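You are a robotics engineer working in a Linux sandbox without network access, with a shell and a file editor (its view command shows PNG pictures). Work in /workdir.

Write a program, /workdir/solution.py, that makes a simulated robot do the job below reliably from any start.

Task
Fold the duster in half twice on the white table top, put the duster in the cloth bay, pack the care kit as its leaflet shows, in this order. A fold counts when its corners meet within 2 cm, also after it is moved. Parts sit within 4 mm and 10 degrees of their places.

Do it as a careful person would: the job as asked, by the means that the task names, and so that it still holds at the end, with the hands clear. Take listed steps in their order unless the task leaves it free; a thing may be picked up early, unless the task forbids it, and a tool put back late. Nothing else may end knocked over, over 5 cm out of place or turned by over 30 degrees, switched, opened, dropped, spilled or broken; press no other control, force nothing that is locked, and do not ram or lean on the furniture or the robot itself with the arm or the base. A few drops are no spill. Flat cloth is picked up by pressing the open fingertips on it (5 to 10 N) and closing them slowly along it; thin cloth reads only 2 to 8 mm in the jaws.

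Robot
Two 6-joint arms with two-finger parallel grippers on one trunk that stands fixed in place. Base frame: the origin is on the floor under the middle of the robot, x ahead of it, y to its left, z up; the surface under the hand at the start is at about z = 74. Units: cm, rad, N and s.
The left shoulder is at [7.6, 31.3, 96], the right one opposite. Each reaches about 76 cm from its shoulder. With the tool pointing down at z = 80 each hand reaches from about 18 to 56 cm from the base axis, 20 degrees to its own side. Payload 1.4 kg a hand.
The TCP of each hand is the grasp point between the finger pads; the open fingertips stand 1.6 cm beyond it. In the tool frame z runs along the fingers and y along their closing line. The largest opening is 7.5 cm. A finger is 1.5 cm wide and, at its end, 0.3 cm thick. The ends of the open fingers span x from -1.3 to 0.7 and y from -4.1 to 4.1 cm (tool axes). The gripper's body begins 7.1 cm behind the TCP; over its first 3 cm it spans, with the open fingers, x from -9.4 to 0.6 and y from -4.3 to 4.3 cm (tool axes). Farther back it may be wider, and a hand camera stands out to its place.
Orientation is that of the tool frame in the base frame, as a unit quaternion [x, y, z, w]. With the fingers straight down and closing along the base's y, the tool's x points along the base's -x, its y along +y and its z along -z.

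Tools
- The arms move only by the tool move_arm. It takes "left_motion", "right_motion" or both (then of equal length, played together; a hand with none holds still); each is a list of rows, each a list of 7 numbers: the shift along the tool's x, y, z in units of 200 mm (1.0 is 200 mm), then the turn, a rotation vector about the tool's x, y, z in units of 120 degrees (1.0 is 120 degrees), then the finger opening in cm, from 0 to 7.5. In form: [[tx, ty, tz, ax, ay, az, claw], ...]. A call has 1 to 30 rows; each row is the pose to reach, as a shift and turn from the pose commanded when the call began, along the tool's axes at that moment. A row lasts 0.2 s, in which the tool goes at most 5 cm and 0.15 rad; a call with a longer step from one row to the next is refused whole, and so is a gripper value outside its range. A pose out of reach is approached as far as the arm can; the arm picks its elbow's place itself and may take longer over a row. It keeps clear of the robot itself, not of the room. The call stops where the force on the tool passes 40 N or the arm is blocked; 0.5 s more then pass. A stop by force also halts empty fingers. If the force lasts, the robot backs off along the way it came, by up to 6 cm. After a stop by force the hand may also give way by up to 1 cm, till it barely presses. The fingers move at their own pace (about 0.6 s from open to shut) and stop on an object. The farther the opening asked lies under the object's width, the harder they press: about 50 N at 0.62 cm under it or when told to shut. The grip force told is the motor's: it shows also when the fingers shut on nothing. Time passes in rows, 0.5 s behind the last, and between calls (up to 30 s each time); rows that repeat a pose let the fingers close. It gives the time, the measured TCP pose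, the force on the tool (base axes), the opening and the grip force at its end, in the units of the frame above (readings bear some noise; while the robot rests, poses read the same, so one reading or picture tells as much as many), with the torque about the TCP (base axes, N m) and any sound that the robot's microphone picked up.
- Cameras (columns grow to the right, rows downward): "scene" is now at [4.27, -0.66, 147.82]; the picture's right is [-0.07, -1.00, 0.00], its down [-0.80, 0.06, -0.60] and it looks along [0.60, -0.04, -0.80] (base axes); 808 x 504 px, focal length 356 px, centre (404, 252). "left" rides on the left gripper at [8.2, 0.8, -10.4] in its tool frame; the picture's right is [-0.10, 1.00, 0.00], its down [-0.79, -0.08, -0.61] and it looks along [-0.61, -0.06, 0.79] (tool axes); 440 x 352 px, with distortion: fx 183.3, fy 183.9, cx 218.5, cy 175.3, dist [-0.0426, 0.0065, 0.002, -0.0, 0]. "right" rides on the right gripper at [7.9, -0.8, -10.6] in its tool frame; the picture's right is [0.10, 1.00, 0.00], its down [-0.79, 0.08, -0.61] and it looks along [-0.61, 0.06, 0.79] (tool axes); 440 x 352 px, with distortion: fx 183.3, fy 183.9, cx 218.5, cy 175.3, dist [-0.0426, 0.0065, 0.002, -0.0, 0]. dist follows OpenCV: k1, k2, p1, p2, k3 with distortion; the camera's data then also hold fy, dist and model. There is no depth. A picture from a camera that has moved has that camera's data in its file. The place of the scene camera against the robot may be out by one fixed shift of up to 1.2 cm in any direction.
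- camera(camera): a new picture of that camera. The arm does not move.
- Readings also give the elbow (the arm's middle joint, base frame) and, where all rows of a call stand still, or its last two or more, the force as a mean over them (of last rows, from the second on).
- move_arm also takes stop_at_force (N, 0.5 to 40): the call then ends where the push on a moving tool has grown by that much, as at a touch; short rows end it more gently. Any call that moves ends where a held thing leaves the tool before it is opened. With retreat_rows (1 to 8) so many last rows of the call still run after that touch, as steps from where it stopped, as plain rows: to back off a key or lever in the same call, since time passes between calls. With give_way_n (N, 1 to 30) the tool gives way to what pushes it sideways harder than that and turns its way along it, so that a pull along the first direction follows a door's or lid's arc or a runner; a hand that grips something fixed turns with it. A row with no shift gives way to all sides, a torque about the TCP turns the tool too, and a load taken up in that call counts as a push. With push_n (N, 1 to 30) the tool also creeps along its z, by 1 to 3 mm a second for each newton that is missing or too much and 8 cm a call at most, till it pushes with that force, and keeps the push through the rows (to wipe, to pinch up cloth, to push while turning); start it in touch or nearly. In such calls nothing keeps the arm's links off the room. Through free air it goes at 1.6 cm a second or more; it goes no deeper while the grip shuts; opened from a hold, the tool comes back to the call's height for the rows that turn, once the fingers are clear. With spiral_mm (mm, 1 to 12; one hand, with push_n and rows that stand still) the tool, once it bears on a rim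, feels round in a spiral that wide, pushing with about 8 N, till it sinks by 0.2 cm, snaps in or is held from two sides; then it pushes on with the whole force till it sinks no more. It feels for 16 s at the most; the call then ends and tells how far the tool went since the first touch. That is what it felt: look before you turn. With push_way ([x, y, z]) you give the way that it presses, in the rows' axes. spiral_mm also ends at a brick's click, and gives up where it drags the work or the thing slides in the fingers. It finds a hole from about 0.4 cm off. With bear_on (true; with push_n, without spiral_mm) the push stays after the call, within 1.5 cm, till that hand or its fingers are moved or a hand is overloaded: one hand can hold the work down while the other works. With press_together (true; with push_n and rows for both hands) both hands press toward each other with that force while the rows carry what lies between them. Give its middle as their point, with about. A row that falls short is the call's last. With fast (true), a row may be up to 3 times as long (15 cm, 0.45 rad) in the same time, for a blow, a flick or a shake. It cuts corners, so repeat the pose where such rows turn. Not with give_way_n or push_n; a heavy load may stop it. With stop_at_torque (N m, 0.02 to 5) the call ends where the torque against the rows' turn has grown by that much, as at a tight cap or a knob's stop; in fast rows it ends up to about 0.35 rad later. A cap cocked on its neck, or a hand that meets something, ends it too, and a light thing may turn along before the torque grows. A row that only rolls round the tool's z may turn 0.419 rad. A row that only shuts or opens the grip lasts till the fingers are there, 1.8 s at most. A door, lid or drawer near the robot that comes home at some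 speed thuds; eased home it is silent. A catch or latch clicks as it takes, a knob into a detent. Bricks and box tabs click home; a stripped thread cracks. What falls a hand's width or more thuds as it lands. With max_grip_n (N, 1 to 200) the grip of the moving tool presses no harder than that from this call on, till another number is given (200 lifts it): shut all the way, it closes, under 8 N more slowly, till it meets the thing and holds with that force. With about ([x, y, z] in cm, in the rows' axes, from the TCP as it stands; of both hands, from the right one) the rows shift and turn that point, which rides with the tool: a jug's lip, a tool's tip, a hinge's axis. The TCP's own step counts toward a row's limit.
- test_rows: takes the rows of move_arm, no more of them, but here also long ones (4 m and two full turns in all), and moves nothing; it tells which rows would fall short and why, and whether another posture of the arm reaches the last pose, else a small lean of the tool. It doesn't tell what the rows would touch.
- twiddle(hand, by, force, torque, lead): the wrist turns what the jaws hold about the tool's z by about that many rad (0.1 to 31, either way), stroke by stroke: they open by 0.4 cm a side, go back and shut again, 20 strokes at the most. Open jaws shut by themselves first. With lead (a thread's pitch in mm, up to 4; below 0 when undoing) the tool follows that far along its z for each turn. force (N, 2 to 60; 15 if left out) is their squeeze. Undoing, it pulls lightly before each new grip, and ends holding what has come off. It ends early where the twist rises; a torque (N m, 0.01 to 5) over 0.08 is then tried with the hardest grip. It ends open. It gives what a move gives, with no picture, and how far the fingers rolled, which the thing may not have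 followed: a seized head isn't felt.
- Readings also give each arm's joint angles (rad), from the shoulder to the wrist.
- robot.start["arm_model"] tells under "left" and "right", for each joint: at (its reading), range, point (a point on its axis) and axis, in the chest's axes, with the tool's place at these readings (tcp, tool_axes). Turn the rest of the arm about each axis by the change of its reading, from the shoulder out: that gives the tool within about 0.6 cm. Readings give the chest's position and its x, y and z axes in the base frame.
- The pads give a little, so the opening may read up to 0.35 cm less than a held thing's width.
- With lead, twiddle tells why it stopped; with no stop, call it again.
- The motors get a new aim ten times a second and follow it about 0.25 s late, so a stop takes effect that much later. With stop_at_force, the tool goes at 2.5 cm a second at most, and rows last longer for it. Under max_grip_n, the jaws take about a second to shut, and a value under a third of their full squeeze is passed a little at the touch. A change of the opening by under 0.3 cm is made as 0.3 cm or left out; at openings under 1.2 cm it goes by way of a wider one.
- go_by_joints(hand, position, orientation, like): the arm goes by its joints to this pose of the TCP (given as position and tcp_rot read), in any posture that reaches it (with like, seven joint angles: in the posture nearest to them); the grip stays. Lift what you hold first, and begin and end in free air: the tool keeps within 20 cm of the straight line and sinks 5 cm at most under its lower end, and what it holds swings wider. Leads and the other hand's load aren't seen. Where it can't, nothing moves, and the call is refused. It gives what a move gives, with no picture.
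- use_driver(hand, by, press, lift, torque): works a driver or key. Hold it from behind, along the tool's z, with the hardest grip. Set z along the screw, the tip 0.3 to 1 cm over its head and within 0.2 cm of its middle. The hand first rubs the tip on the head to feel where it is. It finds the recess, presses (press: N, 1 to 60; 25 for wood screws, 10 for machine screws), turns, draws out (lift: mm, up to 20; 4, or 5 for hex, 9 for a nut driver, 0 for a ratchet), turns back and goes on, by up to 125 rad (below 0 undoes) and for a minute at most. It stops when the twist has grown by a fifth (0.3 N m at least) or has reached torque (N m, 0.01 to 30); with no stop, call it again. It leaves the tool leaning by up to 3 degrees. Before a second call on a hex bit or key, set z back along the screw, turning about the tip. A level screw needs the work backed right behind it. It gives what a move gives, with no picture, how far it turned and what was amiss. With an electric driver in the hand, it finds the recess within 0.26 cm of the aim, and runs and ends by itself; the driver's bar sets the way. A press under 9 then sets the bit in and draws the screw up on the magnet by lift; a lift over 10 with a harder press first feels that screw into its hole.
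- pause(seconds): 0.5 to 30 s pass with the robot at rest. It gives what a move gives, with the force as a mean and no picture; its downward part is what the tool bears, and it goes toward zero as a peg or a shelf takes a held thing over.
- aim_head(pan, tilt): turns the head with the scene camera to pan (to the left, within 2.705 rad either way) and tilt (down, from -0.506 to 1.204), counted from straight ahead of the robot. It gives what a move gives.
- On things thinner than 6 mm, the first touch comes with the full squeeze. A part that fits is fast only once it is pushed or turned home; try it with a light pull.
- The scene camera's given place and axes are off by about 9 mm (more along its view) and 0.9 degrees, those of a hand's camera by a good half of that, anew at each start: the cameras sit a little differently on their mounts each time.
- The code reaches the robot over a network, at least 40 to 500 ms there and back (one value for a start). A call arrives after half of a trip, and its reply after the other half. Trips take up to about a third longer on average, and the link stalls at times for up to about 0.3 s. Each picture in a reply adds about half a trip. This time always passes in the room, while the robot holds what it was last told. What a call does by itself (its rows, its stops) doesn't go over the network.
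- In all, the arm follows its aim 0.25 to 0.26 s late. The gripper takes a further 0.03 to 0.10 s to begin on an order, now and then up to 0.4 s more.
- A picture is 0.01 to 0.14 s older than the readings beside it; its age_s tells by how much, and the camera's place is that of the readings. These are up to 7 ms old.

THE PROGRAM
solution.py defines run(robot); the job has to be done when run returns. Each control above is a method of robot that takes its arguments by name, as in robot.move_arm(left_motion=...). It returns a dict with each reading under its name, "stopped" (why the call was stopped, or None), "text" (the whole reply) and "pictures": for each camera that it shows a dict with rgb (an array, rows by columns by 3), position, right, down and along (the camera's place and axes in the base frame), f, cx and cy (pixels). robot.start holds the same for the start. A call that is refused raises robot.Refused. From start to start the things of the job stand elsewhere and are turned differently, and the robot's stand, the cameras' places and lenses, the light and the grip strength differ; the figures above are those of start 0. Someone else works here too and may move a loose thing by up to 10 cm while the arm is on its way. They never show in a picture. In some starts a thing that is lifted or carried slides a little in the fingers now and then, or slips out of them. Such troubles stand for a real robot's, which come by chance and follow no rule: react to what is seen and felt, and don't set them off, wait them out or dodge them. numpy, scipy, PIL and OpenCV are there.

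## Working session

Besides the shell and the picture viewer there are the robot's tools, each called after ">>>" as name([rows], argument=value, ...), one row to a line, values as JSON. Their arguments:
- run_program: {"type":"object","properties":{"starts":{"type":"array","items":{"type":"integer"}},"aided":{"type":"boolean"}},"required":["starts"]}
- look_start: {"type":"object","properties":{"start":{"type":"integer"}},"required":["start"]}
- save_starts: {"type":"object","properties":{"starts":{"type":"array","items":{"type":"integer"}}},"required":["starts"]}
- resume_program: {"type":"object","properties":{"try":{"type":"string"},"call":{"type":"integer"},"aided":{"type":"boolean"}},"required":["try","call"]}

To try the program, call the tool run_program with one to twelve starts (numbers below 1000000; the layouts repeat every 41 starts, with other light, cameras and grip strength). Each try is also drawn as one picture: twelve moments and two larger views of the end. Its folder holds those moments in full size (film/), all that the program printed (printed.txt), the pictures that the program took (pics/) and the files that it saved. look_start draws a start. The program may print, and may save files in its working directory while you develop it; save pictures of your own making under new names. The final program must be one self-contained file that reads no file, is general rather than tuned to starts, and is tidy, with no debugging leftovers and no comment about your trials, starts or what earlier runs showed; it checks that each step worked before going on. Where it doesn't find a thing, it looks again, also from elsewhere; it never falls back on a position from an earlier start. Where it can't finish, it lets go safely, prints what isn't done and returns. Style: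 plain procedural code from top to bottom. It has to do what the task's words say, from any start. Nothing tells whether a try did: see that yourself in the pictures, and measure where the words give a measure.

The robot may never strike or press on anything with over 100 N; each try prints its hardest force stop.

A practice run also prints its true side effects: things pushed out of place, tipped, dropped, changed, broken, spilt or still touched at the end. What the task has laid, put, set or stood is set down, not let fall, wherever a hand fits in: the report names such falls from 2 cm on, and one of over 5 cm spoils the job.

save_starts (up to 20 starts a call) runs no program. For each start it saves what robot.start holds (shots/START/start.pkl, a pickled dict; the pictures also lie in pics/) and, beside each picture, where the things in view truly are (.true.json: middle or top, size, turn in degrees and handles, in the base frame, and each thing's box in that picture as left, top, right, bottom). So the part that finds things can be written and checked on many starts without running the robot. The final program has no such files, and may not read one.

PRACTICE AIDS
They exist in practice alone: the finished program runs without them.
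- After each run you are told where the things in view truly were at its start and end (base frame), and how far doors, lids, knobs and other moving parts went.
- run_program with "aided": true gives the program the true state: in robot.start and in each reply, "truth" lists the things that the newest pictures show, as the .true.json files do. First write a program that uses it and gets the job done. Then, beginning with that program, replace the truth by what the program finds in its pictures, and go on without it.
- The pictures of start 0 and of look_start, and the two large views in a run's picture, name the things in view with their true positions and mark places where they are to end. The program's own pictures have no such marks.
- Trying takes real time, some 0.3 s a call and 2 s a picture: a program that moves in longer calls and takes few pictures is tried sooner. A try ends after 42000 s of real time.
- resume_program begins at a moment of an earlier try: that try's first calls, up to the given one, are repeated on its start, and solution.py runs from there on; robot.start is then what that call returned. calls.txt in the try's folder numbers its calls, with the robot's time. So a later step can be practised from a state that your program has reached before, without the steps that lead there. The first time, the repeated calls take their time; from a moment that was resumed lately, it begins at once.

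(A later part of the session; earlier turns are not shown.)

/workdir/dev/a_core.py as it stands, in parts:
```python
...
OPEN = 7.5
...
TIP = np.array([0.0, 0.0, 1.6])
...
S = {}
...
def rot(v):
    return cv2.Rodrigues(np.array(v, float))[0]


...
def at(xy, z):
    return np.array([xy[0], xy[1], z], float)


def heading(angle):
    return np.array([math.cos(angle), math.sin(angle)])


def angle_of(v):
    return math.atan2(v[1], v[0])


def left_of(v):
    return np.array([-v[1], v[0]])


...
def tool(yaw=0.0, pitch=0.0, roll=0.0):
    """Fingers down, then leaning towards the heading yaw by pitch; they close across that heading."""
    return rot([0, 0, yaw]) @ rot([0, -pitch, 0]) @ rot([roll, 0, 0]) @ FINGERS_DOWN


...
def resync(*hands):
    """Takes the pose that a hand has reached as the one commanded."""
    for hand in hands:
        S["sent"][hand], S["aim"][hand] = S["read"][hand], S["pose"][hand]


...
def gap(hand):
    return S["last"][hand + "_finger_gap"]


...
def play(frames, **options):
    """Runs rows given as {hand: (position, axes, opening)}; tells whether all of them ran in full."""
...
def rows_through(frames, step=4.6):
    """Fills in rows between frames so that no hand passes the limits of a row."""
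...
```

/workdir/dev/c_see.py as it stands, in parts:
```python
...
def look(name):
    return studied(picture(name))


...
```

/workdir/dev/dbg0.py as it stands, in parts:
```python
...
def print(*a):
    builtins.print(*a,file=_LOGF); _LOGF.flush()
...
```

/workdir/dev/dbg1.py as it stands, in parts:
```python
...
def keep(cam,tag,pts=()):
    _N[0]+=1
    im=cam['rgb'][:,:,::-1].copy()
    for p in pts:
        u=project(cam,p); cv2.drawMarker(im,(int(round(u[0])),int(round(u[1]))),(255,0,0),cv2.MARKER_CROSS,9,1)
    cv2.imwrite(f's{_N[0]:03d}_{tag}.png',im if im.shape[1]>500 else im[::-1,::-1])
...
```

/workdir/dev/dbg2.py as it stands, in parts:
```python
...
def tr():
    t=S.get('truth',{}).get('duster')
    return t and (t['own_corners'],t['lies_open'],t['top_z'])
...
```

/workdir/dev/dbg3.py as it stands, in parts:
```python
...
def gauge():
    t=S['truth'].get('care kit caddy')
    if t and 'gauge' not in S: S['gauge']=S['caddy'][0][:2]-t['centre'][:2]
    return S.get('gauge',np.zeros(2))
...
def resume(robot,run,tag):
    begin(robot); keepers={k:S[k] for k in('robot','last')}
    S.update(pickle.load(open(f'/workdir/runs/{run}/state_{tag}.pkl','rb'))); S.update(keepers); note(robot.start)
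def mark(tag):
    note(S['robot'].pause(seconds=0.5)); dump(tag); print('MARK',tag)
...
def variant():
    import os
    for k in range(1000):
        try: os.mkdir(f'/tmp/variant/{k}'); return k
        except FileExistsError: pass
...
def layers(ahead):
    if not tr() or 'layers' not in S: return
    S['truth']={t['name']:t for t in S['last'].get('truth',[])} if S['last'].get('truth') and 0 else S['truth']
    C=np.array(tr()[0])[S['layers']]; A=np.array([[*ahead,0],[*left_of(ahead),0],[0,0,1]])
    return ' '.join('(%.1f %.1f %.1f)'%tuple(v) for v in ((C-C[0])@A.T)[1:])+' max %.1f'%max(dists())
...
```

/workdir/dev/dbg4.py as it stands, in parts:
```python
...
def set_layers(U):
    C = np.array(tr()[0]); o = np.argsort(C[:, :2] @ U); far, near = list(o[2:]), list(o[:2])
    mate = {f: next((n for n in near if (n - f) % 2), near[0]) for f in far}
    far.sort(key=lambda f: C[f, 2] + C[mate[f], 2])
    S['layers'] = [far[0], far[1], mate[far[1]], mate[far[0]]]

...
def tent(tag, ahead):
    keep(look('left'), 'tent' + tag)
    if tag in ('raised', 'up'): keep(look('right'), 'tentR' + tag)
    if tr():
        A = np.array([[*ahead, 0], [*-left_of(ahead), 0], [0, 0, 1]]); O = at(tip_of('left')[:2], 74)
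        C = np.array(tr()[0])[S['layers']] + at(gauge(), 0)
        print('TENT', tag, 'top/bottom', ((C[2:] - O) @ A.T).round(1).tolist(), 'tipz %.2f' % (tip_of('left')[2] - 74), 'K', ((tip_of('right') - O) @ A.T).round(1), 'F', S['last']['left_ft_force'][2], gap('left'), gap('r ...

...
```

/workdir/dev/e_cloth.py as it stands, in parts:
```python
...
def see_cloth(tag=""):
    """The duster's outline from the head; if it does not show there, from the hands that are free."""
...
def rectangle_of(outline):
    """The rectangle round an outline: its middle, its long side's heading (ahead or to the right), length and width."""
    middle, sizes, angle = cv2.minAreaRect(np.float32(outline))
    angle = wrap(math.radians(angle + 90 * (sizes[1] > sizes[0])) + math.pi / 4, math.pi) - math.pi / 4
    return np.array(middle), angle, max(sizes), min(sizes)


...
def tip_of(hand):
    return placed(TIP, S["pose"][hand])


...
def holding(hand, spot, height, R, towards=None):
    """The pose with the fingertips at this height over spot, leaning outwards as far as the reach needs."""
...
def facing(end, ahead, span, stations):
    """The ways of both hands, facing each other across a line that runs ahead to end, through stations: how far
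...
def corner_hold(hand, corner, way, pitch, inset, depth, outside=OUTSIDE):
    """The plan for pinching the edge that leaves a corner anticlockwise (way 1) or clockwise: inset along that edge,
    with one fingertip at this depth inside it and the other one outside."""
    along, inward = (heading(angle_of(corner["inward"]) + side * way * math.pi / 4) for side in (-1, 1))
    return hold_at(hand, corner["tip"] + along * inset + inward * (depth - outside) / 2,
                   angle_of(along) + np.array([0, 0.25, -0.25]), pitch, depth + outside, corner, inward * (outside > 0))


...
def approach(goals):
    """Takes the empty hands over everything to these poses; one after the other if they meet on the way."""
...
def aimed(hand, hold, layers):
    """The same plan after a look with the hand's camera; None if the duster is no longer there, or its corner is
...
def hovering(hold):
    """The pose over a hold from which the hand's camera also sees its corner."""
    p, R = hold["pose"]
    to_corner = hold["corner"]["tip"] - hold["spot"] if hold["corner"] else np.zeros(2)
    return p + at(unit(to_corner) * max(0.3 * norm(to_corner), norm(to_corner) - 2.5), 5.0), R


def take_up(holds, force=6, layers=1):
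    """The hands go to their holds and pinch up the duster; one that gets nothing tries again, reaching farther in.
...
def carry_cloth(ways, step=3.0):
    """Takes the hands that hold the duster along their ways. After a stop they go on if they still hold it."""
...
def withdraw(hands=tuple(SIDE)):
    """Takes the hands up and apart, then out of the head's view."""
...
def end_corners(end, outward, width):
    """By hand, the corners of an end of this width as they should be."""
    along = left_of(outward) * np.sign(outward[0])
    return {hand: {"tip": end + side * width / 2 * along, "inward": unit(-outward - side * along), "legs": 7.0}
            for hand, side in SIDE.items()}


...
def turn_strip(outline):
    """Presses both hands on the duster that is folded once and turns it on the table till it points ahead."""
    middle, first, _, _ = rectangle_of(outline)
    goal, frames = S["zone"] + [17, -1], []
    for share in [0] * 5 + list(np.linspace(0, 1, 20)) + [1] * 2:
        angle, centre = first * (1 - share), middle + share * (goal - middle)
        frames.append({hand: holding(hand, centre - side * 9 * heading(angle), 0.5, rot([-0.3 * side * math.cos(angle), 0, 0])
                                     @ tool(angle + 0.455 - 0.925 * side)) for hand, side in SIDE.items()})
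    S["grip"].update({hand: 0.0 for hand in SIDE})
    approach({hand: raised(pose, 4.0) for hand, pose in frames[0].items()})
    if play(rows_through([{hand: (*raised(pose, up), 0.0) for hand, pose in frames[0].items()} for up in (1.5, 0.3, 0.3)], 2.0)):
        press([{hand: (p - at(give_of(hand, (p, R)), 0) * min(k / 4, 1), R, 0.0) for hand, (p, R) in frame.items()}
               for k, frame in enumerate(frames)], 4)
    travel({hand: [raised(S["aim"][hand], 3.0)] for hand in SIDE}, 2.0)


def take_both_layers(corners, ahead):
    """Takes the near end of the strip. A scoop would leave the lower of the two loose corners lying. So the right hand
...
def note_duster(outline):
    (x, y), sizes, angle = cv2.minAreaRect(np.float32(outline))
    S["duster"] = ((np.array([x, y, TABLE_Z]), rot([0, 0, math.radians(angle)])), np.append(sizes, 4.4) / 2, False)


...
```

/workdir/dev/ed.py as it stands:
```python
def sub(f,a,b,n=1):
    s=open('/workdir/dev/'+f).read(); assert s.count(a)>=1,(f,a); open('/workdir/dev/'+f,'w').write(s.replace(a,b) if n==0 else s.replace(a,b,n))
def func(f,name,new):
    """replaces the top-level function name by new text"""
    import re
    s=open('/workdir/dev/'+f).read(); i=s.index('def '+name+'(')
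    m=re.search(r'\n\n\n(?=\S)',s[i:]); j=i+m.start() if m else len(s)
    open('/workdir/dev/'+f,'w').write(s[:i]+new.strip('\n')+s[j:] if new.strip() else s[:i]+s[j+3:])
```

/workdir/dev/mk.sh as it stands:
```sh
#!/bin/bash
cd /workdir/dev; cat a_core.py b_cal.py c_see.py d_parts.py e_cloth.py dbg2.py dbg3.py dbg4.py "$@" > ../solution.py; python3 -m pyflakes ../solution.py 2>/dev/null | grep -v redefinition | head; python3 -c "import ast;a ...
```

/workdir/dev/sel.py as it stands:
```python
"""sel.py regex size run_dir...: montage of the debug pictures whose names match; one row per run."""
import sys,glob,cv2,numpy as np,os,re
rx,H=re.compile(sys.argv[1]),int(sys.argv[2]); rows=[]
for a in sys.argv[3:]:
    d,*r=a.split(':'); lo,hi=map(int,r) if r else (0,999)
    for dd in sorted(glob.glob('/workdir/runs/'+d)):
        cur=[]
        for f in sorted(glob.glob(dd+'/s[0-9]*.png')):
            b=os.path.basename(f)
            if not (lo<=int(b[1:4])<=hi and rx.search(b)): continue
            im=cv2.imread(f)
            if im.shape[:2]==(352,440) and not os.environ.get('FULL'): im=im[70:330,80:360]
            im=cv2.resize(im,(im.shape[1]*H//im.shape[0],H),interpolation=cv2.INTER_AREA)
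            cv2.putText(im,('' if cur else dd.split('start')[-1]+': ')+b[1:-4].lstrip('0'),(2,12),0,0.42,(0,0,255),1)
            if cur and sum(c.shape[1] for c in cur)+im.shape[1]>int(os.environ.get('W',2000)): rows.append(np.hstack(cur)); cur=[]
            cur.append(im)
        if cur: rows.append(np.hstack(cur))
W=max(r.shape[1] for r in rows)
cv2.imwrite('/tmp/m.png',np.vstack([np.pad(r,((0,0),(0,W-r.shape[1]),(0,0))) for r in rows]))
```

```bash
cd /workdir/dev; cat a_core.py | sed -n 1,406p
```

```text
"""Folds the duster twice, puts it in the cloth bay and packs the care kit."""
import math
import re

import cv2
import numpy as np
from scipy.optimize import linear_sum_assignment
from scipy.spatial import cKDTree
from scipy.spatial.transform import Rotation

# Lengths are in cm and angles in rad. Poses are (position, axes) in the base frame, corrected by the calibration.
TABLE_Z = 74.0
OPEN = 7.5
UP = np.array([0.0, 0.0, 1.0])
SIDE = {"left": 1.0, "right": -1.0}
TIP = np.array([0.0, 0.0, 1.6])
FINGERS_DOWN = np.diag([-1.0, 1.0, -1.0])

# The arms' build: a yaw joint on a column, three pitch joints, a side joint and a roll joint.
# The columns stand on a plate, given by its front left top corner.
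BASE = {"left": np.array([6.0, 30.0, 96.0]), "right": np.array([6.0, -30.0, 96.0])}
PLATE = np.array([16.3, 46.0, 86.0])
WRIST_IN_TOOL = np.array([-4.4, 0.0, -16.64])
UPPER, FORE, WRIST_LINK, SHOULDER_OUT, FORE_BEND = 26.4, 25.22, 7.39, 2.0, 0.2404
LOW = np.array([-2.58, -1.53, 0.55, -1.535, -1.535, -2.059])
HIGH = np.array([2.58, 2.05, 3.054, 1.535, 1.535, 2.059])

S = {}


class Failed(Exception):
    """A step could not be done."""


# ---------------------------------------------------------------- geometry

def rot(v):
    return cv2.Rodrigues(np.array(v, float))[0]


def rotvec(m):
    return Rotation.from_matrix(m).as_rotvec()


def norm(v):
    return float(np.linalg.norm(v))


def unit(v):
    v = np.asarray(v, float)
    return v / (np.linalg.norm(v, axis=-1, keepdims=True) + 1e-12)


def wrap(angle, period=2 * math.pi):
    return (angle + period / 2) % period - period / 2


def at(xy, z):
    return np.array([xy[0], xy[1], z], float)


def heading(angle):
    return np.array([math.cos(angle), math.sin(angle)])


def angle_of(v):
    return math.atan2(v[1], v[0])


def left_of(v):
    return np.array([-v[1], v[0]])


def chain(a, b):
    return a[0] + a[1] @ b[0], a[1] @ b[1]


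def inverse(a):
    return -a[1].T @ a[0], a[1].T


def raised(pose, height):
    return pose[0] + UP * height, pose[1]


def turned(pose, angle):
    return pose[0], pose[1] @ rot([0, 0, angle])


def nudged(pose, change):
    return pose[0] + change[:3], rot(change[3:6]) @ pose[1]


def robust_fit(errors, x, spread, scales):
    """Finds the x near zero (within about spread) that makes most of the errors small; scales narrow down."""
    x, spread = np.array(x, float), np.asarray(spread, float)
    for scale in scales:
        error = errors(x)
        slope = np.stack([(errors(x + 1e-5 * step) - error) / 1e-5 for step in np.eye(len(x))], 1)
        change = np.zeros(len(x))
        for _ in range(6):
            weighted = slope.T / (scale ** 2 + (error + slope @ change) ** 2)
            change = -np.linalg.solve(weighted @ slope + np.diag(spread ** -2), weighted @ error + x / spread ** 2)
        x += change
    return x


# ---------------------------------------------------------------- the arms' kinematics

def tool(yaw=0.0, pitch=0.0, roll=0.0):
    """Fingers down, then leaning towards the heading yaw by pitch; they close across that heading."""
    return rot([0, 0, yaw]) @ rot([0, -pitch, 0]) @ rot([roll, 0, 0]) @ FINGERS_DOWN


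def bearing(hand, p):
    return angle_of(np.asarray(p, float)[:2] - BASE[hand][:2])


def wrist_axes(angles):
    return rot([0, angles[0] - math.pi, 0]) @ rot([angles[1], 0, 0]) @ FINGERS_DOWN @ rot([0, 0, angles[2]])


def wrist_angles(hand, p, R):
    local = rot([0, 0, -bearing(hand, p + R @ WRIST_IN_TOOL)]) @ R
    z = local[:, 2]
    link = unit([z[0], 0, z[2]])
    x = np.array([link[2], 0, -link[0]])
    return np.array([math.atan2(link[0], link[2]) % (2 * math.pi), math.asin(np.clip(z[1], -1, 1)),
                     math.atan2(np.cross(x, local[:, 0]) @ z, x @ local[:, 0])])


def wrist_pose(hand, p, angles):
    local = wrist_axes(angles)
    across = -(local @ WRIST_IN_TOOL)[1] / max(norm((p - BASE[hand])[:2]), 1e-6)
    return rot([0, 0, bearing(hand, p) - math.asin(np.clip(across, -1, 1))]) @ local


def joints_for(hand, p, R):
    w = p + R @ WRIST_IN_TOOL - BASE[hand]
    aim, side, roll = wrist_angles(hand, p, R)
    out = norm(w[:2]) - WRIST_LINK * math.sin(aim) - SHOULDER_OUT
    high = w[2] - WRIST_LINK * math.cos(aim)
    bend = math.acos(np.clip((out ** 2 + high ** 2 - UPPER ** 2 - FORE ** 2) / (2 * UPPER * FORE), -1, 1))
    shoulder = math.atan2(out, high) - math.atan2(FORE * math.sin(bend), UPPER + FORE * math.cos(bend))
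    elbow = bend + FORE_BEND
    return np.array([angle_of(w), shoulder, elbow, wrap(aim - shoulder - elbow), side, roll])


def pose_for(hand, q):
    links = ((UPPER, q[1]), (FORE, q[1] + q[2] - FORE_BEND), (WRIST_LINK, q[1] + q[2] + q[3]))
    wrist = [SHOULDER_OUT + sum(size * math.sin(a) for size, a in links), 0,
             sum(size * math.cos(a) for size, a in links)]
    turn = rot([0, 0, q[0]])
    R = turn @ wrist_axes([q[1] + q[2] + q[3], q[4], q[5]])
    return BASE[hand] + turn @ wrist - R @ WRIST_IN_TOOL, R


def true_pose(hand, read):
    """Where the tool really is when the motors read this pose."""
    fix = S["fix"][hand]
    return chain(chain(fix["base"], pose_for(hand, joints_for(hand, *read) + fix["joints"])), fix["tool"])


def motor_joints(hand, p, R):
    fix = S["fix"][hand]
    return joints_for(hand, *chain(chain(inverse(fix["base"]), (p, R)), inverse(fix["tool"]))) - fix["joints"]


def margin(hand, p, R, joints=slice(6)):
    """How far the nearest joint is from its limit at this pose; below zero it is out of reach."""
    q = motor_joints(hand, p, R)
    return float(np.minimum(q - LOW, HIGH - q)[joints].min())


# ---------------------------------------------------------------- moving

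def note(reply):
    S["last"] = reply
    for hand in SIDE:
        S["read"][hand] = (np.array(reply[hand + "_position"], float),
                           Rotation.from_quat(reply[hand + "_tcp_rot"]).as_matrix())
        S["pose"][hand] = true_pose(hand, S["read"][hand])
    return reply


def resync(*hands):
    """Takes the pose that a hand has reached as the one commanded."""
    for hand in hands:
        S["sent"][hand], S["aim"][hand] = S["read"][hand], S["pose"][hand]


def other_hand(hand):
    return "left" if hand == "right" else "right"


def gap(hand):
    return S["last"][hand + "_finger_gap"]


def row_of(step, opening):
    return [float(v) for v in (*step[0] / 20, *rotvec(step[1]) / math.radians(120), opening)]


def play(frames, **options):
    """Runs rows given as {hand: (position, axes, opening)}; tells whether all of them ran in full."""
    frames = rows_through(frames, 14.0 if options.get("fast") else 4.6)
    for first in range(0, len(frames), 30):
        chunk = frames[first:first + 30]
        motions, sent = {}, {}
        for hand in chunk[0]:
            motions[hand + "_motion"] = []
            for p, R, opening in (frame[hand] for frame in chunk):
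                sent[hand] = pose_for(hand, motor_joints(hand, p, R))
                motions[hand + "_motion"].append(row_of(chain(inverse(S["sent"][hand]), sent[hand]), opening))
        reply = note(S["robot"].move_arm(**motions, **options))
        whole = not reply["stopped"] and "hand out of reach" not in reply["text"]
        for hand, (p, R, opening) in chunk[-1].items():
            S["grip"][hand], S["sent"][hand], S["aim"][hand] = opening, sent[hand], (p, R)
            if not whole or "push_n" in options or norm(p - S["pose"][hand][0]) > 6:
                resync(hand)
        if not whole:
            print("   PLAY", reply["stopped"], [l for l in reply["text"].split("\n") if "out of reach" in l])  # DEV
            return False
    return True


def rows_through(frames, step=4.6):
    """Fills in rows between frames so that no hand passes the limits of a row."""
    last = {hand: S["aim"][hand] for hand in frames[0]}
    rows = []
    for frame in frames:
        turns = {hand: rotvec(last[hand][1].T @ frame[hand][1]) for hand in frame}
        count = max(1, *(math.ceil(max(norm(frame[hand][0] - last[hand][0]) / step, norm(turns[hand]) / 0.135))
                         for hand in frame))
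        for share in np.arange(1, count + 1) / count:
            rows.append({hand: (last[hand][0] + (p - last[hand][0]) * share,
                                last[hand][1] @ rot(turns[hand] * share), opening)
                         for hand, (p, _, opening) in frame.items()})
        last = {hand: frame[hand][:2] for hand in frame}
    return rows


def reachable_pose(hand, p, angles):
    """The pose with these wrist angles, the fingers leaning outwards as much as the reach needs."""
    for lean in np.arange(0, 1.5, 0.015):
        R = wrist_pose(hand, p, angles - [lean, 0, 0])
        if margin(hand, p, R, slice(1, 4)) > 0.04:
            return R
    return wrist_pose(hand, p, angles)


def frames_along(ways, step=4.0):
    """Frames that take each hand through its list of (position, axes); the hands pass their way points together."""
    last = {hand: (S["aim"][hand][0], wrist_angles(hand, *S["aim"][hand])) for hand in ways}
    frames = []
    for goals in zip(*ways.values()):
        goals = {hand: (p, wrist_angles(hand, p, R)) for hand, (p, R) in zip(ways, goals)}
        count = max(1, *(math.ceil(max(norm(p - last[hand][0]) / step, np.abs(a - last[hand][1]).max() / 0.115))
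                         for hand, (p, a) in goals.items()))
        for share in np.arange(1, count + 1) / count:
            frame = {}
            for hand, (p, angles) in goals.items():
                p0, angles0 = last[hand]
                between = p0 + (p - p0) * share
                frame[hand] = (between, reachable_pose(hand, between, angles0 + (angles - angles0) * share),
                               S["grip"][hand])
            frames.append(frame)
        last = goals
    return frames


def travel(ways, step=4.0, **options):
    return play(frames_along(ways, step), **options)


def accepted(ways):
    """Asks the robot whether the hands could take their ways, from the second pose on, without meeting the robot itself."""
    motions = {hand + "_motion": [row_of(chain(inverse(S["sent"][hand]), pose_for(hand, motor_joints(hand, *pose))),
                                         S["grip"][hand]) for pose in way] for hand, way in ways.items()}
    for rows in motions.values():
        for before, row in zip(rows, rows[1:]):
            if math.dist(before[3:6], row[3:6]) > 1.5:
                row[3:6] = (row[3:6] - 3 * unit(row[3:6])).tolist()
    short = " ".join(re.findall(r"fall short: row ([\d, ]+)", S["robot"].test_rows(**motions)["text"]))
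    return all(row == "1" for row in re.findall(r"\d+", short))


def has_room(hand, pose, spare=0.7):
    """Whether the hand keeps clear of the robot's own body at this pose, with some room to spare."""
    p, R = pose
    if p[0] > 33 or p[2] > 98 and abs(p[1]) > 50:
        return True
    half_rolled = turned((p + [10, 0, 8], R), -0.6 * wrist_angles(hand, p, R)[2])
    return accepted({hand: [half_rolled, (p + [6, 0, 6], R), (p + [0, 0, 3], R), (p - [spare, 0, 0], R)]})


def with_room(hand, pose):
    """The same pose, moved as far ahead as it takes to clear the robot's own body."""
    return next(moved for moved in ((pose[0] + [ahead, 0, 0], pose[1]) for ahead in range(0, 32, 2))
                if has_room(hand, moved))


def straight(hand, p, R=None, step=3.0, rest=0, **options):
    """Moves in a straight line without changing the lean for the sake of reach."""
    frame = {hand: (np.asarray(p, float), S["aim"][hand][1] if R is None else R, S["grip"][hand])}
    return play(rows_through([frame], step) + [frame] * rest, **options)


def set_grip(hands, openings, **options):
    return play([{hand: (*S["aim"][hand], opening) for hand in hands} for opening in openings], **options)


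def park(*hands):
    """Lifts the hands and takes them to the sides, out of the scene camera's way."""
    ways = {}
    for hand in hands:
        p, R = S["aim"][hand]
        rest = (np.array([22.0, 52.0 * SIDE[hand], 100.0]), tool(0.9 * SIDE[hand], 0.1))
        if norm(p - rest[0]) > 3:
            up = with_room(hand, (at(p, max(p[2], 94.0)), R))
            ways[hand] = [up, (np.array([max(up[0][0], 30.0), up[0][1], up[0][2]]), R) if abs(p[1]) < 44 else up, rest]
    if ways and not travel(ways):
        for hand, way in ways.items():
            if not travel({hand: [(S["aim"][hand][0] + [6, 0, 3], S["aim"][hand][1]), way[-1]]}):
                regain_posture(hand, way[-1])


def regain_posture(hand, pose):
    """Takes an arm that is stuck, as with its elbow bent the wrong way, to this pose by its joints."""
    q = motor_joints(hand, *pose)
    p, R = pose_for(hand, q)
    try:
        note(S["robot"].go_by_joints(hand=hand, position=p.tolist(), like=np.insert(q, 2, 0.0).tolist(),
                                     orientation=Rotation.from_matrix(R).as_quat().tolist()))
    except S["robot"].Refused as refusal:
        print("The arm cannot be moved by its joints:", refusal)
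    resync(hand)


# ---------------------------------------------------------------- cameras

def camera_of(shot):
    axes = np.array([shot["right"], shot["down"], shot["along"]], float).T
    return {"pose": (np.array(shot["position"], float), Rotation.from_matrix(axes).as_matrix()),
            "f": np.array([shot["f"], shot.get("fy", shot["f"])], float),
            "c": np.array([shot["cx"], shot["cy"]], float),
            "dist": np.array(shot.get("dist", np.zeros(5)), float), "rgb": np.asarray(shot["rgb"], np.uint8)}


def raw_picture(name):
    reply = S["robot"].camera(camera=name)
    S["truth"] = {t["name"]: t for t in reply.get("truth", [])}  # DEV
    return dict(camera_of(reply["pictures"][name]), name=name, gap=gap(name) if name in SIDE else None)


def calibrated(cam):
    """The same picture with the camera's true pose; of a hand's camera also with the tool's pose at that moment."""
    fix = S["fix"][cam["name"]]
    if cam["name"] == "scene":
        return dict(cam, pose=nudged(cam["pose"], fix))
    held_at = true_pose(cam["name"], chain(cam["pose"], inverse(fix["told mount"])))
    return dict(cam, pose=chain(held_at, fix["mount"]), tool=held_at)


def picture(name):
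    return calibrated(raw_picture(name))


def distort(xy, k):
    x, y = xy[..., 0], xy[..., 1]
    r2 = np.minimum(x * x + y * y, 3.5)
    radial = 1 + r2 * (k[0] + r2 * (k[1] + r2 * k[4]))
    return np.stack([x * radial + 2 * k[2] * x * y + k[3] * (r2 + 2 * x * x),
                     y * radial + k[2] * (r2 + 2 * y * y) + 2 * k[3] * x * y], -1)


def project(cam, points):
    q = (np.asarray(points, float) - cam["pose"][0]) @ cam["pose"][1]
    return distort(q[..., :2] / np.maximum(q[..., 2:], 0.01), cam["dist"]) * cam["f"] + cam["c"]


def sights(cam, pixels):
    """The unit rays through these pixels in the camera's own axes."""
    seen = (np.asarray(pixels, float) - cam["c"]) / cam["f"]
    xy = seen.copy()
    for _ in range(8):
        xy += seen - distort(xy, cam["dist"])
    return unit(np.concatenate([xy, np.ones_like(xy[..., :1])], -1))


def on_plane(cam, pixels, z):
    p, R = cam["pose"]
    rays = sights(cam, pixels) @ R.T
    return p + rays * ((z - p[2]) / np.minimum(rays[..., 2], -1e-3))[..., None]


def sample(image, pixels, outside=None):
    """The image's values at these pixels; beyond its border outside, or else the border's."""
    pixels = np.clip(pixels, -1e4, 1e4).astype(np.float32)
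    flat = pixels.reshape(-1, 2)
    padded = np.zeros((-(-len(flat) // 256) * 256, 2), np.float32)
    padded[:len(flat)] = flat
    border = cv2.BORDER_REPLICATE if outside is None else cv2.BORDER_CONSTANT
    values = cv2.remap(image, padded.reshape(-1, 256, 2), None, cv2.INTER_LINEAR, borderMode=border,
                       borderValue=[outside or 0] * 4)
    return values.reshape(-1, *image.shape[2:])[:len(flat)].reshape(pixels.shape[:-1] + image.shape[2:])
```

```bash
cd /workdir/dev; cat b.sh; ls ../runs | tail -5; ./b.sh 'TENT|DIFF|PATTED|depth' 'tent|diff' 200 131 151 154
```

```text
#!/bin/bash
# b.sh regex_for_log regex_for_pics height runs...
cd /workdir/dev; date; L=$1; P=$2; H=$3; shift 3
for r in "$@"; do for d in ../runs/$r*; do echo == $d; grep -E "$L" $d/log.txt | cut -c1-230; grep -A12 Traceback $d/printed.txt | tail -4; done; done
W=1900 python3 sel.py "$P" $H $(for r in "$@"; do echo "$r*"; done)
154_start14
155_start14
156_start14
157_start14
158_start14
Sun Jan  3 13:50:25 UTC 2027
== ../runs/131_start14
 434.4 {'depth': 3.0, 'inset': 2.4, 'down': -0.3, 'K': (3.6, 5.6, 7.8)}
 445.5 TENT pinned top/bottom [[-0.2, -2.6, 0.6], [-0.6, -2.8, 0.1]] tipz 0.73 K [ 0.2 11.   5.8] F 0.0 4.62 5.18 far [56.7  3.1 74.3]
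 458.0 TENT crease top/bottom [[-1.9, -0.8, 0.3], [-2.3, -0.8, 0.1]] tipz 0.70 K [ 1.  11.7  2.1] F 0.4 4.62 0.26 far [55.4  2.7 74.3]
 460.7 TENT raised top/bottom [[-1.2, -0.7, 2.2], [-1.5, -0.5, 2.1]] tipz 0.72 K [6.  5.6 7.5] F 1.3 4.62 0.22 far [55.5  2.7 74.3]
 464.6 TENT shut top/bottom [[0.2, -0.7, 3.4], [0.1, -0.4, 2.0]] tipz 0.54 K [3.9 5.3 7.5] F 1.9 0.18 0.22 far [55.3  2.9 74.3]
 466.4 TENT up top/bottom [[-0.0, -0.7, 9.1], [-0.1, -0.4, 7.7]] tipz 6.32 K [ 0.5 11.2  6.7] F -1.1 0.18 0.22 far [55.3  2.9 74.3]
 507.9 PATTED (-0.2 0.1 0.0) (0.9 -0.6 0.0) (-0.5 -0.6 0.5) max 1.4
== ../runs/151_start14
 434.4 depth (0.1, 0.4, 4.0, 1.2, 0.5)
 456.4 DIFF got top 13.1 bottom 14.0 [ 0.8 -0.8  0. ] [0.3 0.3] 0.18
 459.4 DIFF tent top 10.1 bottom 10.5 [ 2.9  1.  -1.6] [3.6 5.2] 0.18
 461.1 DIFF high top 10.2 bottom 9.2 [ 3.9  3.  -1.3] [5.3 6.6] 0.18
== ../runs/154_start14
 434.4 depth (0.1, 0.5, 2.6, 1.2, 0.5)
 455.4 DIFF got top 10.8 bottom 13.5 [ 0.3 -2.8 -0.4] [0.2 0.6] 0.18
 458.3 DIFF tent top 7.8 bottom 12.9 [ 2.5 -4.4  0.6] [5.4 4.8] 0.18
 460.1 DIFF high top 7.6 bottom 12.2 [-1.4 -2.8  4.1] [7.  2.9] 0.18
```

View /tmp/m.png

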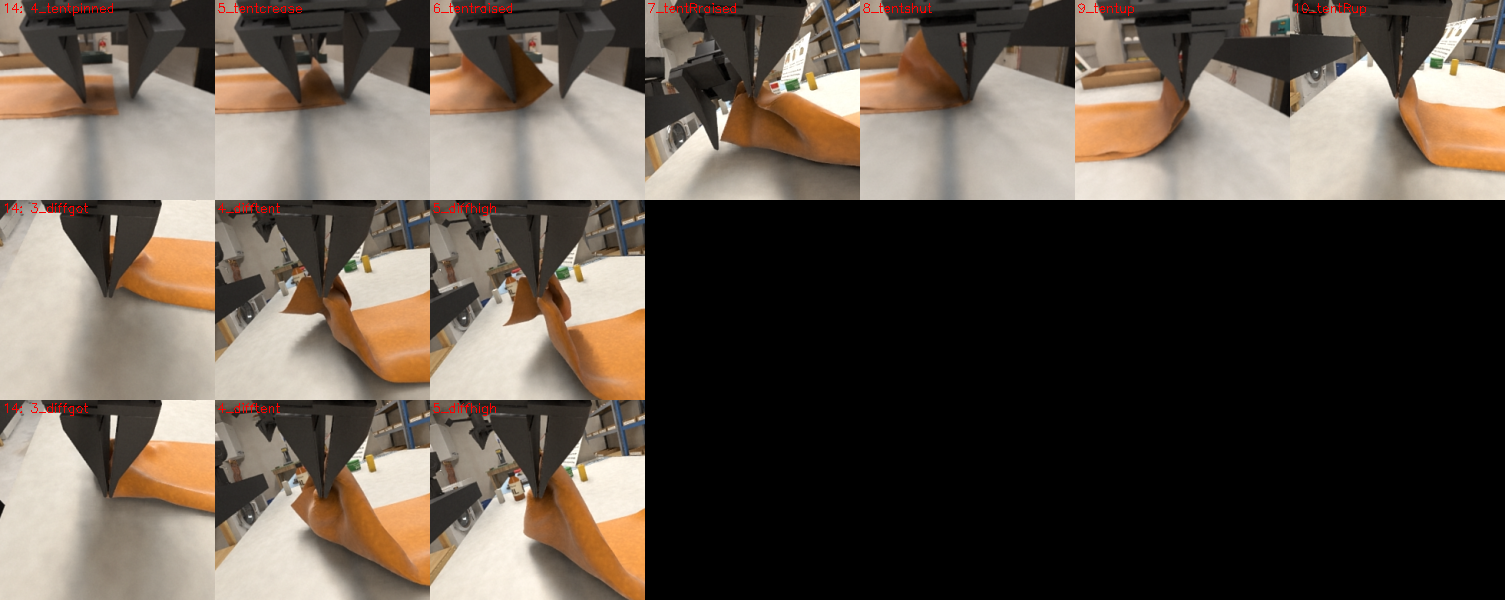

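```bash
cd /workdir/dev; cp e_cloth.py e_cloth_v14.py
sed -i 's/goal, frames = S\["zone"\] + \[17, -1\], \[\]/goal, frames = np.array([max(46.0, S["zone"][0] + 17), S["zone"][1] + 1]), []/' e_cloth.py
cat > w4.py <<'E'

def run(robot):
    resume(robot, '129_start14', 'turned'); resync('left', 'right')
    turn_strip(see_cloth('loop')); withdraw()
    outline = see_cloth('loop'); S['outline'] = outline; note_duster(outline); mark('moved')
    middle, angle, length, width = rectangle_of(outline)
    ahead = heading(angle); set_layers(ahead); L = left_of(ahead)
    corners = end_corners(middle - ahead * length / 2, -ahead, width)
    def diff(tag):
        keep(look('right'), 'diff' + tag); keep(look('left'), 'diffL' + tag)
        A = np.array([[*ahead, 0], [*-L, 0], [0, 0, 1]]); O = at(tip_of('right')[:2], 74)
        C = np.array(tr()[0])[S['layers']] + at(gauge(), 0)
        print('DIFF', tag, ((C[2:] - O) @ A.T).round(1).tolist(), tip_of('right'), gap('right'), 'far', C[0].round(1), S['last']['right_ft_force'])
    S['share'] = 0.5
    S['grip']['left'] = OPEN
    approach({'left': holding('left', corners['left']['tip'] + 12 * L + 2 * ahead, 3, tool(angle - math.pi / 2, 0.7))})
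    hold = take_up({'right': corner_hold('right', corners['right'], -1, 0.1, 0.7, 4.2, 1.2)}, layers=2)['right']
    diff('got'); here = tip_of('right')[:2]
    def slide(stations):
        play(rows_through([{'right': (*holding('right', here + s * L, z, tool(angle + math.pi / 2, pitch)), g)} for s, z, pitch, g in stations], 0.6))
    slide([(0, 0.6, 0.1, 0), (0, 0.6, 0.1, 0), (0, 0.6, 0.1, 1.2), (0, 0.6, 0.1, 1.2)]); diff('loose')
    slide([(4, 0.8, 0.4, 1.2)] * 2); diff('s4')
    slide([(8, 0.9, 0.6, 1.2)] * 2); diff('s8')
    slide([(12, 0.9, 0.6, 1.2)] * 2); diff('s12')
    slide([(12, 0.9, 0.6, 0)] * 3); diff('shut')
E
./mk.sh w4.py; rm -rf /tmp/variant; mkdir -p /tmp/variant
```

```text
(no output)
```

>>> resume_program(try="129_start14", call=285, aided=true)

```text
start 14: the program ran to its end; ended at 503 s after 44 calls; force stops 0; side effects: ck cloth is still touched; picture: runs/159_start14/film.png
truly, at the start (base frame, cm): duster middle [35.6, 2.2, 76.0], its own corners [[30.9, 1.5, 74.1], [37.1, -7.0, 74.1], [29.6, -0.6, 76.0], [33.2, 14.6, 74.1]], 22% lying open; white table top top [51.0, -2.0, 74.0], turned -90.0 degrees; cloth bay top [44.5, -34.5, 74.4], turned -90.0 degrees; worktop oil bottle middle [31.4, 37.7, 79.6], turned 133.0 degrees; green beeswax tin middle [48.7, 27.4, 76.3], turned -168.0 degrees; touch up pot middle [45.0, 39.6, 76.9], turned 2.0 degrees; cork block middle [34.3, 27.7, 77.7], turned 118.0 degrees; brown filler stick middle [22.6, 14.2, 77.0], turned 57.0 degrees; white filler stick middle [23.5, 41.7, 77.0], turned 75.0 degrees; black filler stick middle [34.0, 18.7, 77.0], turned 141.0 degrees; yellow filler stick middle [56.1, 31.6, 77.0], turned -2.0 degrees; care kit caddy middle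 [38.1, -34.5, 75.7], turned -90.0 degrees
truly, at the end (base frame, cm): duster middle [45.1, 4.1, 74.5], its own corners [[60.2, 3.9, 74.4], [60.6, 4.0, 74.3], [33.9, 15.6, 74.3], [34.8, 14.8, 74.3]], 46% lying open; white table top top [51.0, -2.0, 74.0], turned -90.0 degrees; worktop oil bottle middle [31.4, 37.7, 79.6], turned 133.0 degrees; green beeswax tin middle [53.8, 44.8, 76.3], turned -147.0 degrees; touch up pot middle [45.0, 39.6, 76.9], turned 2.0 degrees; cork block middle [42.3, 49.0, 77.7], turned 118.0 degrees; brown filler stick middle [32.4, 47.2, 77.0], turned 122.0 degrees; white filler stick middle [23.5, 41.7, 77.0], turned 75.0 degrees; black filler stick middle [38.5, 30.8, 77.0], turned -178.0 degrees; yellow filler stick middle [56.1, 31.6, 77.0], turned -2.0 degrees; care kit caddy middle [38.1, -34.5, 75.7], turned -90.0 degrees
```

```bash
cd /workdir/dev; ./b.sh 'TENT|DIFF|PATTED|depth|MARK|PLAY|pinch' 'tent|diff' 240 159; grep -n -i pause ../runs/159*/calls.txt | tail -2
```

```text
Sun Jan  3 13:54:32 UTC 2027
== ../runs/159_start14
 458.2 MARK moved
 486.6    pinch right [30.96 -5.34] open 5.4 down [-0.13 -0.24 -0.32] got [ 2.13 -0.23 -0.3 ] gap 0.18 (3, [-2.6, 12.7, -1.5])
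 486.6 DIFF got [[-3.4, -12.5, 0.3], [-4.4, -12.8, 0.3]] [33.25 -5.81 75.93] 0.18 far [59.1  6.5 74.2] [-0.2, 0.0, -0.3]
 489.0 DIFF loose [[-3.7, -12.3, 0.3], [-4.7, -12.8, 0.3]] [33.6  -5.64 74.83] 1.18 far [59.1  6.5 74.2] [0.3, -0.8, 0.4]
 491.3 DIFF s4 [[-3.0, -9.6, 0.3], [-4.0, -9.9, 0.3]] [33.63 -1.79 74.58] 1.18 far [59.2  6.4 74.3] [0.2, 1.0, -0.3]
 493.8 DIFF s8 [[-2.2, -8.8, 0.3], [-3.1, -9.2, 0.3]] [34.18  2.17 75.05] 1.18 far [60.   5.7 74.3] [-1.4, -1.3, 0.0]
 496.3 DIFF s12 [[-0.1, -9.2, 0.4], [-1.0, -9.8, 0.3]] [34.32  6.14 75.05] 1.18 far [60.7  4.5 74.3] [-1.2, -0.5, 0.6]
 502.6 DIFF shut [[-0.0, -9.1, 0.3], [-1.0, -9.8, 0.3]] [34.29  6.21 75.05] 0.18 far [60.7  4.5 74.3] [-0.1, -0.3, -0.1]
285:285 434.4 s pause
295:295 458.2 s pause
```

View /tmp/m.png

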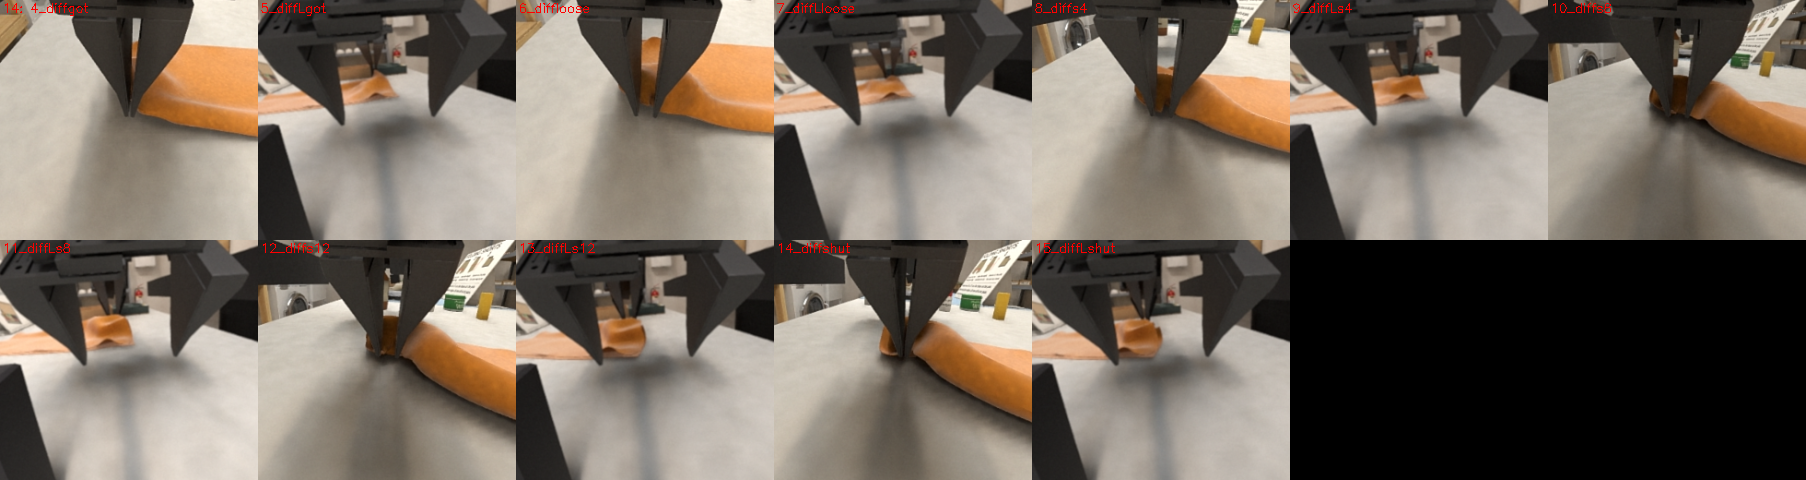

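```bash
cd /workdir/dev
cat > /tmp/e.py <<'E'
from ed import *
func('e_cloth.py','take_both_layers','''def take_both_layers(corners, ahead):
    """Takes the near end of the strip. A scoop would leave the lower of the two loose corners lying. So the right hand
    takes the crease and stands the end up against the left hand's inner finger; then the outer finger slides under it."""
    def fenced(opening, lean, height):
        R = rot(at(-lean * left_of(ahead), 0)) @ hold["pose"][1]
        half = R[:, 1] * np.sign(R[:2, 1] @ ahead) * opening / 2
        return {"left": (at(fence - half[:2], S["felt table"]["left"] + height + half[2]) - R @ TIP, R, float(opening))}

    P = S["P"]
    wide = P["depth"] + 1.6
    drawn = dict(corners["left"], tip=corners["left"]["tip"] - 1.0 * ahead - 1.0 * left_of(ahead),
                 inward=heading(angle_of(ahead) - 0.7), legs=4.75)
    holds = {"left": corner_hold("left", drawn, 1, 0.6, P["inset"], P["depth"], 1.6),
             "right": corner_hold("right", corners["right"], -1, *P["crease"])}
    if not all(holds.values()):
        raise LostHold
    S["grip"]["left"] = wide
    take_up({"right": holds["right"]}, layers=2)
    if P.get("repitch"):
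        here = tip_of("right")[:2]
        play(rows_through([{"right": (*holding("right", here + s * left_of(ahead), z, tool(angle_of(left_of(ahead)), pitch)), g)} for s, z, pitch, g in P["repitch"]], 1.0))
        keep(look("right"), "tentrepitch")  # DEV
    approach({"left": hovering(holds["left"])})
    hold = aimed("left", holds["left"], 2)
    if hold is None:
        raise LostHold
    fence = place = hold["spot"] + heading(angle_of(hold["corner"]["inward"]) + math.pi / 4) * wide / 2
    play(rows_through([fenced(wide, 0.03, height) for height in (3.6, 1.3, 1.1)], 3.0))
    fence = fence + np.clip(S["aim"]["left"][0] - S["pose"]["left"][0], -0.8, 0.8)[:2]
    play([fenced(wide, 0.03, 0.65)] * 2)
    tent("crease", ahead)  # DEV
    carry_cloth({"right": [holding("right", place + P["K"][0] * ahead - P["K"][1] * left_of(ahead), P["K"][2],
                                   rot(at(P["K"][3] * left_of(ahead), P["K"][5])) @ tool(angle_of(left_of(ahead)), P["K"][4]), ahead)]}, 1.0)
    tent("raised", ahead)  # DEV
    openings = np.append(np.arange(wide, 0.5, -0.35), [0, 0, 0])
    play([fenced(now, np.interp(now, [2.8, 4.0, wide], [P["lean"], 0.45 * P["lean"], 0.03]), np.interp(now, [0, 2], [0.6 + P["rise"], 0.6]))
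          for now in openings])
    tent("shut", ahead)  # DEV
    return place
''')
E
PYTHONPATH=. python3 /tmp/e.py
cat > w4.py <<'E'

B = dict(depth=4.2, inset=1.4, lean=0.55, rise=0.4, K=(4.5, 6.0, 7.0, 0.4, 0.85, 0.0), crease=(0.62, 1.5, 4.0, 1.2))
VARIANTS = [B, dict(B, crease=(0.38, 1.2, 4.0, 1.2), K=(5.5, 7.0, 5.5, 0.6, 0.45, 0.2)),
    dict(B, crease=(0.1, 0.7, 4.2, 1.2), K=(5.5, 6.5, 5.5, 0.6, 0.55, 0.2), repitch=[(0, .6, .1, 0), (0, .6, .1, 1.4), (0, .6, .1, 1.4), (1.3, .7, .62, 1.4), (1.3, .7, .62, 0), (1.3, .7, .62, 0), (1.3, 1.5, .62, 0)])]
def run(robot):
    resume(robot, '159_start14', 'moved'); resync('left', 'right')
    S['P'] = VARIANTS[variant() % len(VARIANTS)]; print(S['P']); S['share'] = 0.5
    middle, angle, length, width = rectangle_of(S['outline'])
    ahead = heading(angle); set_layers(ahead); print('START', layers(ahead))
    try:
        pin = take_both_layers(end_corners(middle - ahead * length / 2, -ahead, width), ahead)
        carry_cloth(facing(pin - left_of(ahead) * 6, ahead, 12, [(-2, 7)]), 1.5)
        tent("up", ahead)
    except LostHold:
        print('LOST')
E
./mk.sh w4.py; rm -rf /tmp/variant; mkdir -p /tmp/variant
```

```text
(no output)
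```

>>> resume_program(try="159_start14", call=295, aided=true)

```text
start 14: the program ran to its end; ended at 496 s after 30 calls; force stops 0; side effects: ck cloth is still touched; picture: runs/160_start14/film.png
truly, at the start (base frame, cm): duster middle [35.6, 2.2, 76.0], its own corners [[30.9, 1.5, 74.1], [37.1, -7.0, 74.1], [29.6, -0.6, 76.0], [33.2, 14.6, 74.1]], 22% lying open; white table top top [51.0, -2.0, 74.0], turned -90.0 degrees; cloth bay top [44.5, -34.5, 74.4], turned -90.0 degrees; worktop oil bottle middle [31.4, 37.7, 79.6], turned 133.0 degrees; green beeswax tin middle [48.7, 27.4, 76.3], turned -168.0 degrees; touch up pot middle [45.0, 39.6, 76.9], turned 2.0 degrees; cork block middle [34.3, 27.7, 77.7], turned 118.0 degrees; brown filler stick middle [22.6, 14.2, 77.0], turned 57.0 degrees; white filler stick middle [23.5, 41.7, 77.0], turned 75.0 degrees; black filler stick middle [34.0, 18.7, 77.0], turned 141.0 degrees; yellow filler stick middle [56.1, 31.6, 77.0], turned -2.0 degrees; care kit caddy middle [38.1, -34.5, 75.7], turned -90.0 degrees
truly, at the end (base frame, cm): duster middle [43.4, -1.5, 76.4], its own corners [[55.6, 6.6, 74.3], [55.7, 6.9, 74.2], [34.6, 3.1, 84.9], [34.6, 3.8, 84.8]], 41% lying open; white table top top [51.0, -2.0, 74.0], turned -90.0 degrees; cloth bay top [44.5, -34.5, 74.4], turned -90.0 degrees; worktop oil bottle middle [31.4, 37.7, 79.6], turned 133.0 degrees; green beeswax tin middle [53.8, 44.8, 76.3], turned -147.0 degrees; touch up pot middle [45.0, 39.6, 76.9], turned 2.0 degrees; white filler stick middle [23.5, 41.7, 77.0], turned 75.0 degrees; black filler stick middle [38.5, 30.8, 77.0], turned -178.0 degrees; yellow filler stick middle [56.1, 31.6, 77.0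], turned -2.0 degrees; care kit caddy middle [38.1, -34.5, 75.7], turned -90.0 degrees; care kit leaflet middle [71.8, -32.3, 87.3], turned -86.0 degrees
```

>>> resume_program(try="159_start14", call=295, aided=true)

```text
start 14: the program ran to its end; ended at 499 s after 32 calls; force stops 0; side effects: ck cloth is still touched; picture: runs/161_start14/film.png
truly, at the start (base frame, cm): duster middle [35.6, 2.2, 76.0], its own corners [[30.9, 1.5, 74.1], [37.1, -7.0, 74.1], [29.6, -0.6, 76.0], [33.2, 14.6, 74.1]], 22% lying open; white table top top [51.0, -2.0, 74.0], turned -90.0 degrees; cloth bay top [44.5, -34.5, 74.4], turned -90.0 degrees; worktop oil bottle middle [31.4, 37.7, 79.6], turned 133.0 degrees; green beeswax tin middle [48.7, 27.4, 76.3], turned -168.0 degrees; touch up pot middle [45.0, 39.6, 76.9], turned 2.0 degrees; cork block middle [34.3, 27.7, 77.7], turned 118.0 degrees; brown filler stick middle [22.6, 14.2, 77.0], turned 57.0 degrees; white filler stick middle [23.5, 41.7, 77.0], turned 75.0 degrees; black filler stick middle [34.0, 18.7, 77.0], turned 141.0 degrees; yellow filler stick middle [56.1, 31.6, 77.0], turned -2.0 degrees; care kit caddy middle [38.1, -34.5, 75.7], turned -90.0 degrees
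truly, at the end (base frame, cm): duster middle [43.9, -1.3, 76.3], its own corners [[56.5, 6.2, 74.4], [56.7, 6.5, 74.2], [34.8, 3.9, 84.4], [34.9, 4.1, 84.4]], 42% lying open; white table top top [51.0, -2.0, 74.0], turned -90.0 degrees; cloth bay top [44.5, -34.5, 74.4], turned -90.0 degrees; worktop oil bottle middle [31.4, 37.7, 79.6], turned 133.0 degrees; green beeswax tin middle [53.8, 44.8, 76.3], turned -147.0 degrees; touch up pot middle [45.0, 39.6, 76.9], turned 2.0 degrees; white filler stick middle [23.5, 41.7, 77.0], turned 75.0 degrees; black filler stick middle [38.5, 30.8, 77.0], turned -178.0 degrees; yellow filler stick middle [56.1, 31.6, 77.0], turned -2.0 degrees; care kit caddy middle [38.1, -34.5, 75.7], turned -90.0 degrees; care kit leaflet middle [71.8, -32.3, 87.3], turned -86.0 degrees
```

>>> resume_program(try="159_start14", call=295, aided=true)

```text
start 14: the program ran to its end; ended at 498 s after 30 calls; force stops 0; side effects: ck cloth is still touched; picture: runs/162_start14/film.png
truly, at the start (base frame, cm): duster middle [35.6, 2.2, 76.0], its own corners [[30.9, 1.5, 74.1], [37.1, -7.0, 74.1], [29.6, -0.6, 76.0], [33.2, 14.6, 74.1]], 22% lying open; white table top top [51.0, -2.0, 74.0], turned -90.0 degrees; cloth bay top [44.5, -34.5, 74.4], turned -90.0 degrees; worktop oil bottle middle [31.4, 37.7, 79.6], turned 133.0 degrees; green beeswax tin middle [48.7, 27.4, 76.3], turned -168.0 degrees; touch up pot middle [45.0, 39.6, 76.9], turned 2.0 degrees; cork block middle [34.3, 27.7, 77.7], turned 118.0 degrees; brown filler stick middle [22.6, 14.2, 77.0], turned 57.0 degrees; white filler stick middle [23.5, 41.7, 77.0], turned 75.0 degrees; black filler stick middle [34.0, 18.7, 77.0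], turned 141.0 degrees; yellow filler stick middle [56.1, 31.6, 77.0], turned -2.0 degrees; care kit caddy middle [38.1, -34.5, 75.7], turned -90.0 degrees
truly, at the end (base frame, cm): duster middle [44.7, -0.7, 76.3], its own corners [[57.7, 5.5, 74.4], [58.0, 5.7, 74.2], [35.6, 6.9, 82.4], [35.4, 4.9, 82.7]], 40% lying open; white table top top [51.0, -2.0, 74.0], turned -90.0 degrees; cloth bay top [44.5, -34.5, 74.4], turned -90.0 degrees; worktop oil bottle middle [31.4, 37.7, 79.6], turned 133.0 degrees; green beeswax tin middle [53.8, 44.8, 76.3], turned -147.0 degrees; touch up pot middle [45.0, 39.6, 76.9], turned 2.0 degrees; white filler stick middle [23.5, 41.7, 77.0], turned 75.0 degrees; black filler stick middle [38.5, 30.8, 77.0], turned -178.0 degrees; yellow filler stick middle [56.1, 31.6, 77.0], turned -2.0 degrees; care kit caddy middle [38.1, -34.5, 75.7], turned -90.0 degrees; care kit leaflet middle [71.8, -32.3, 87.3], turned -86.0 degrees
```

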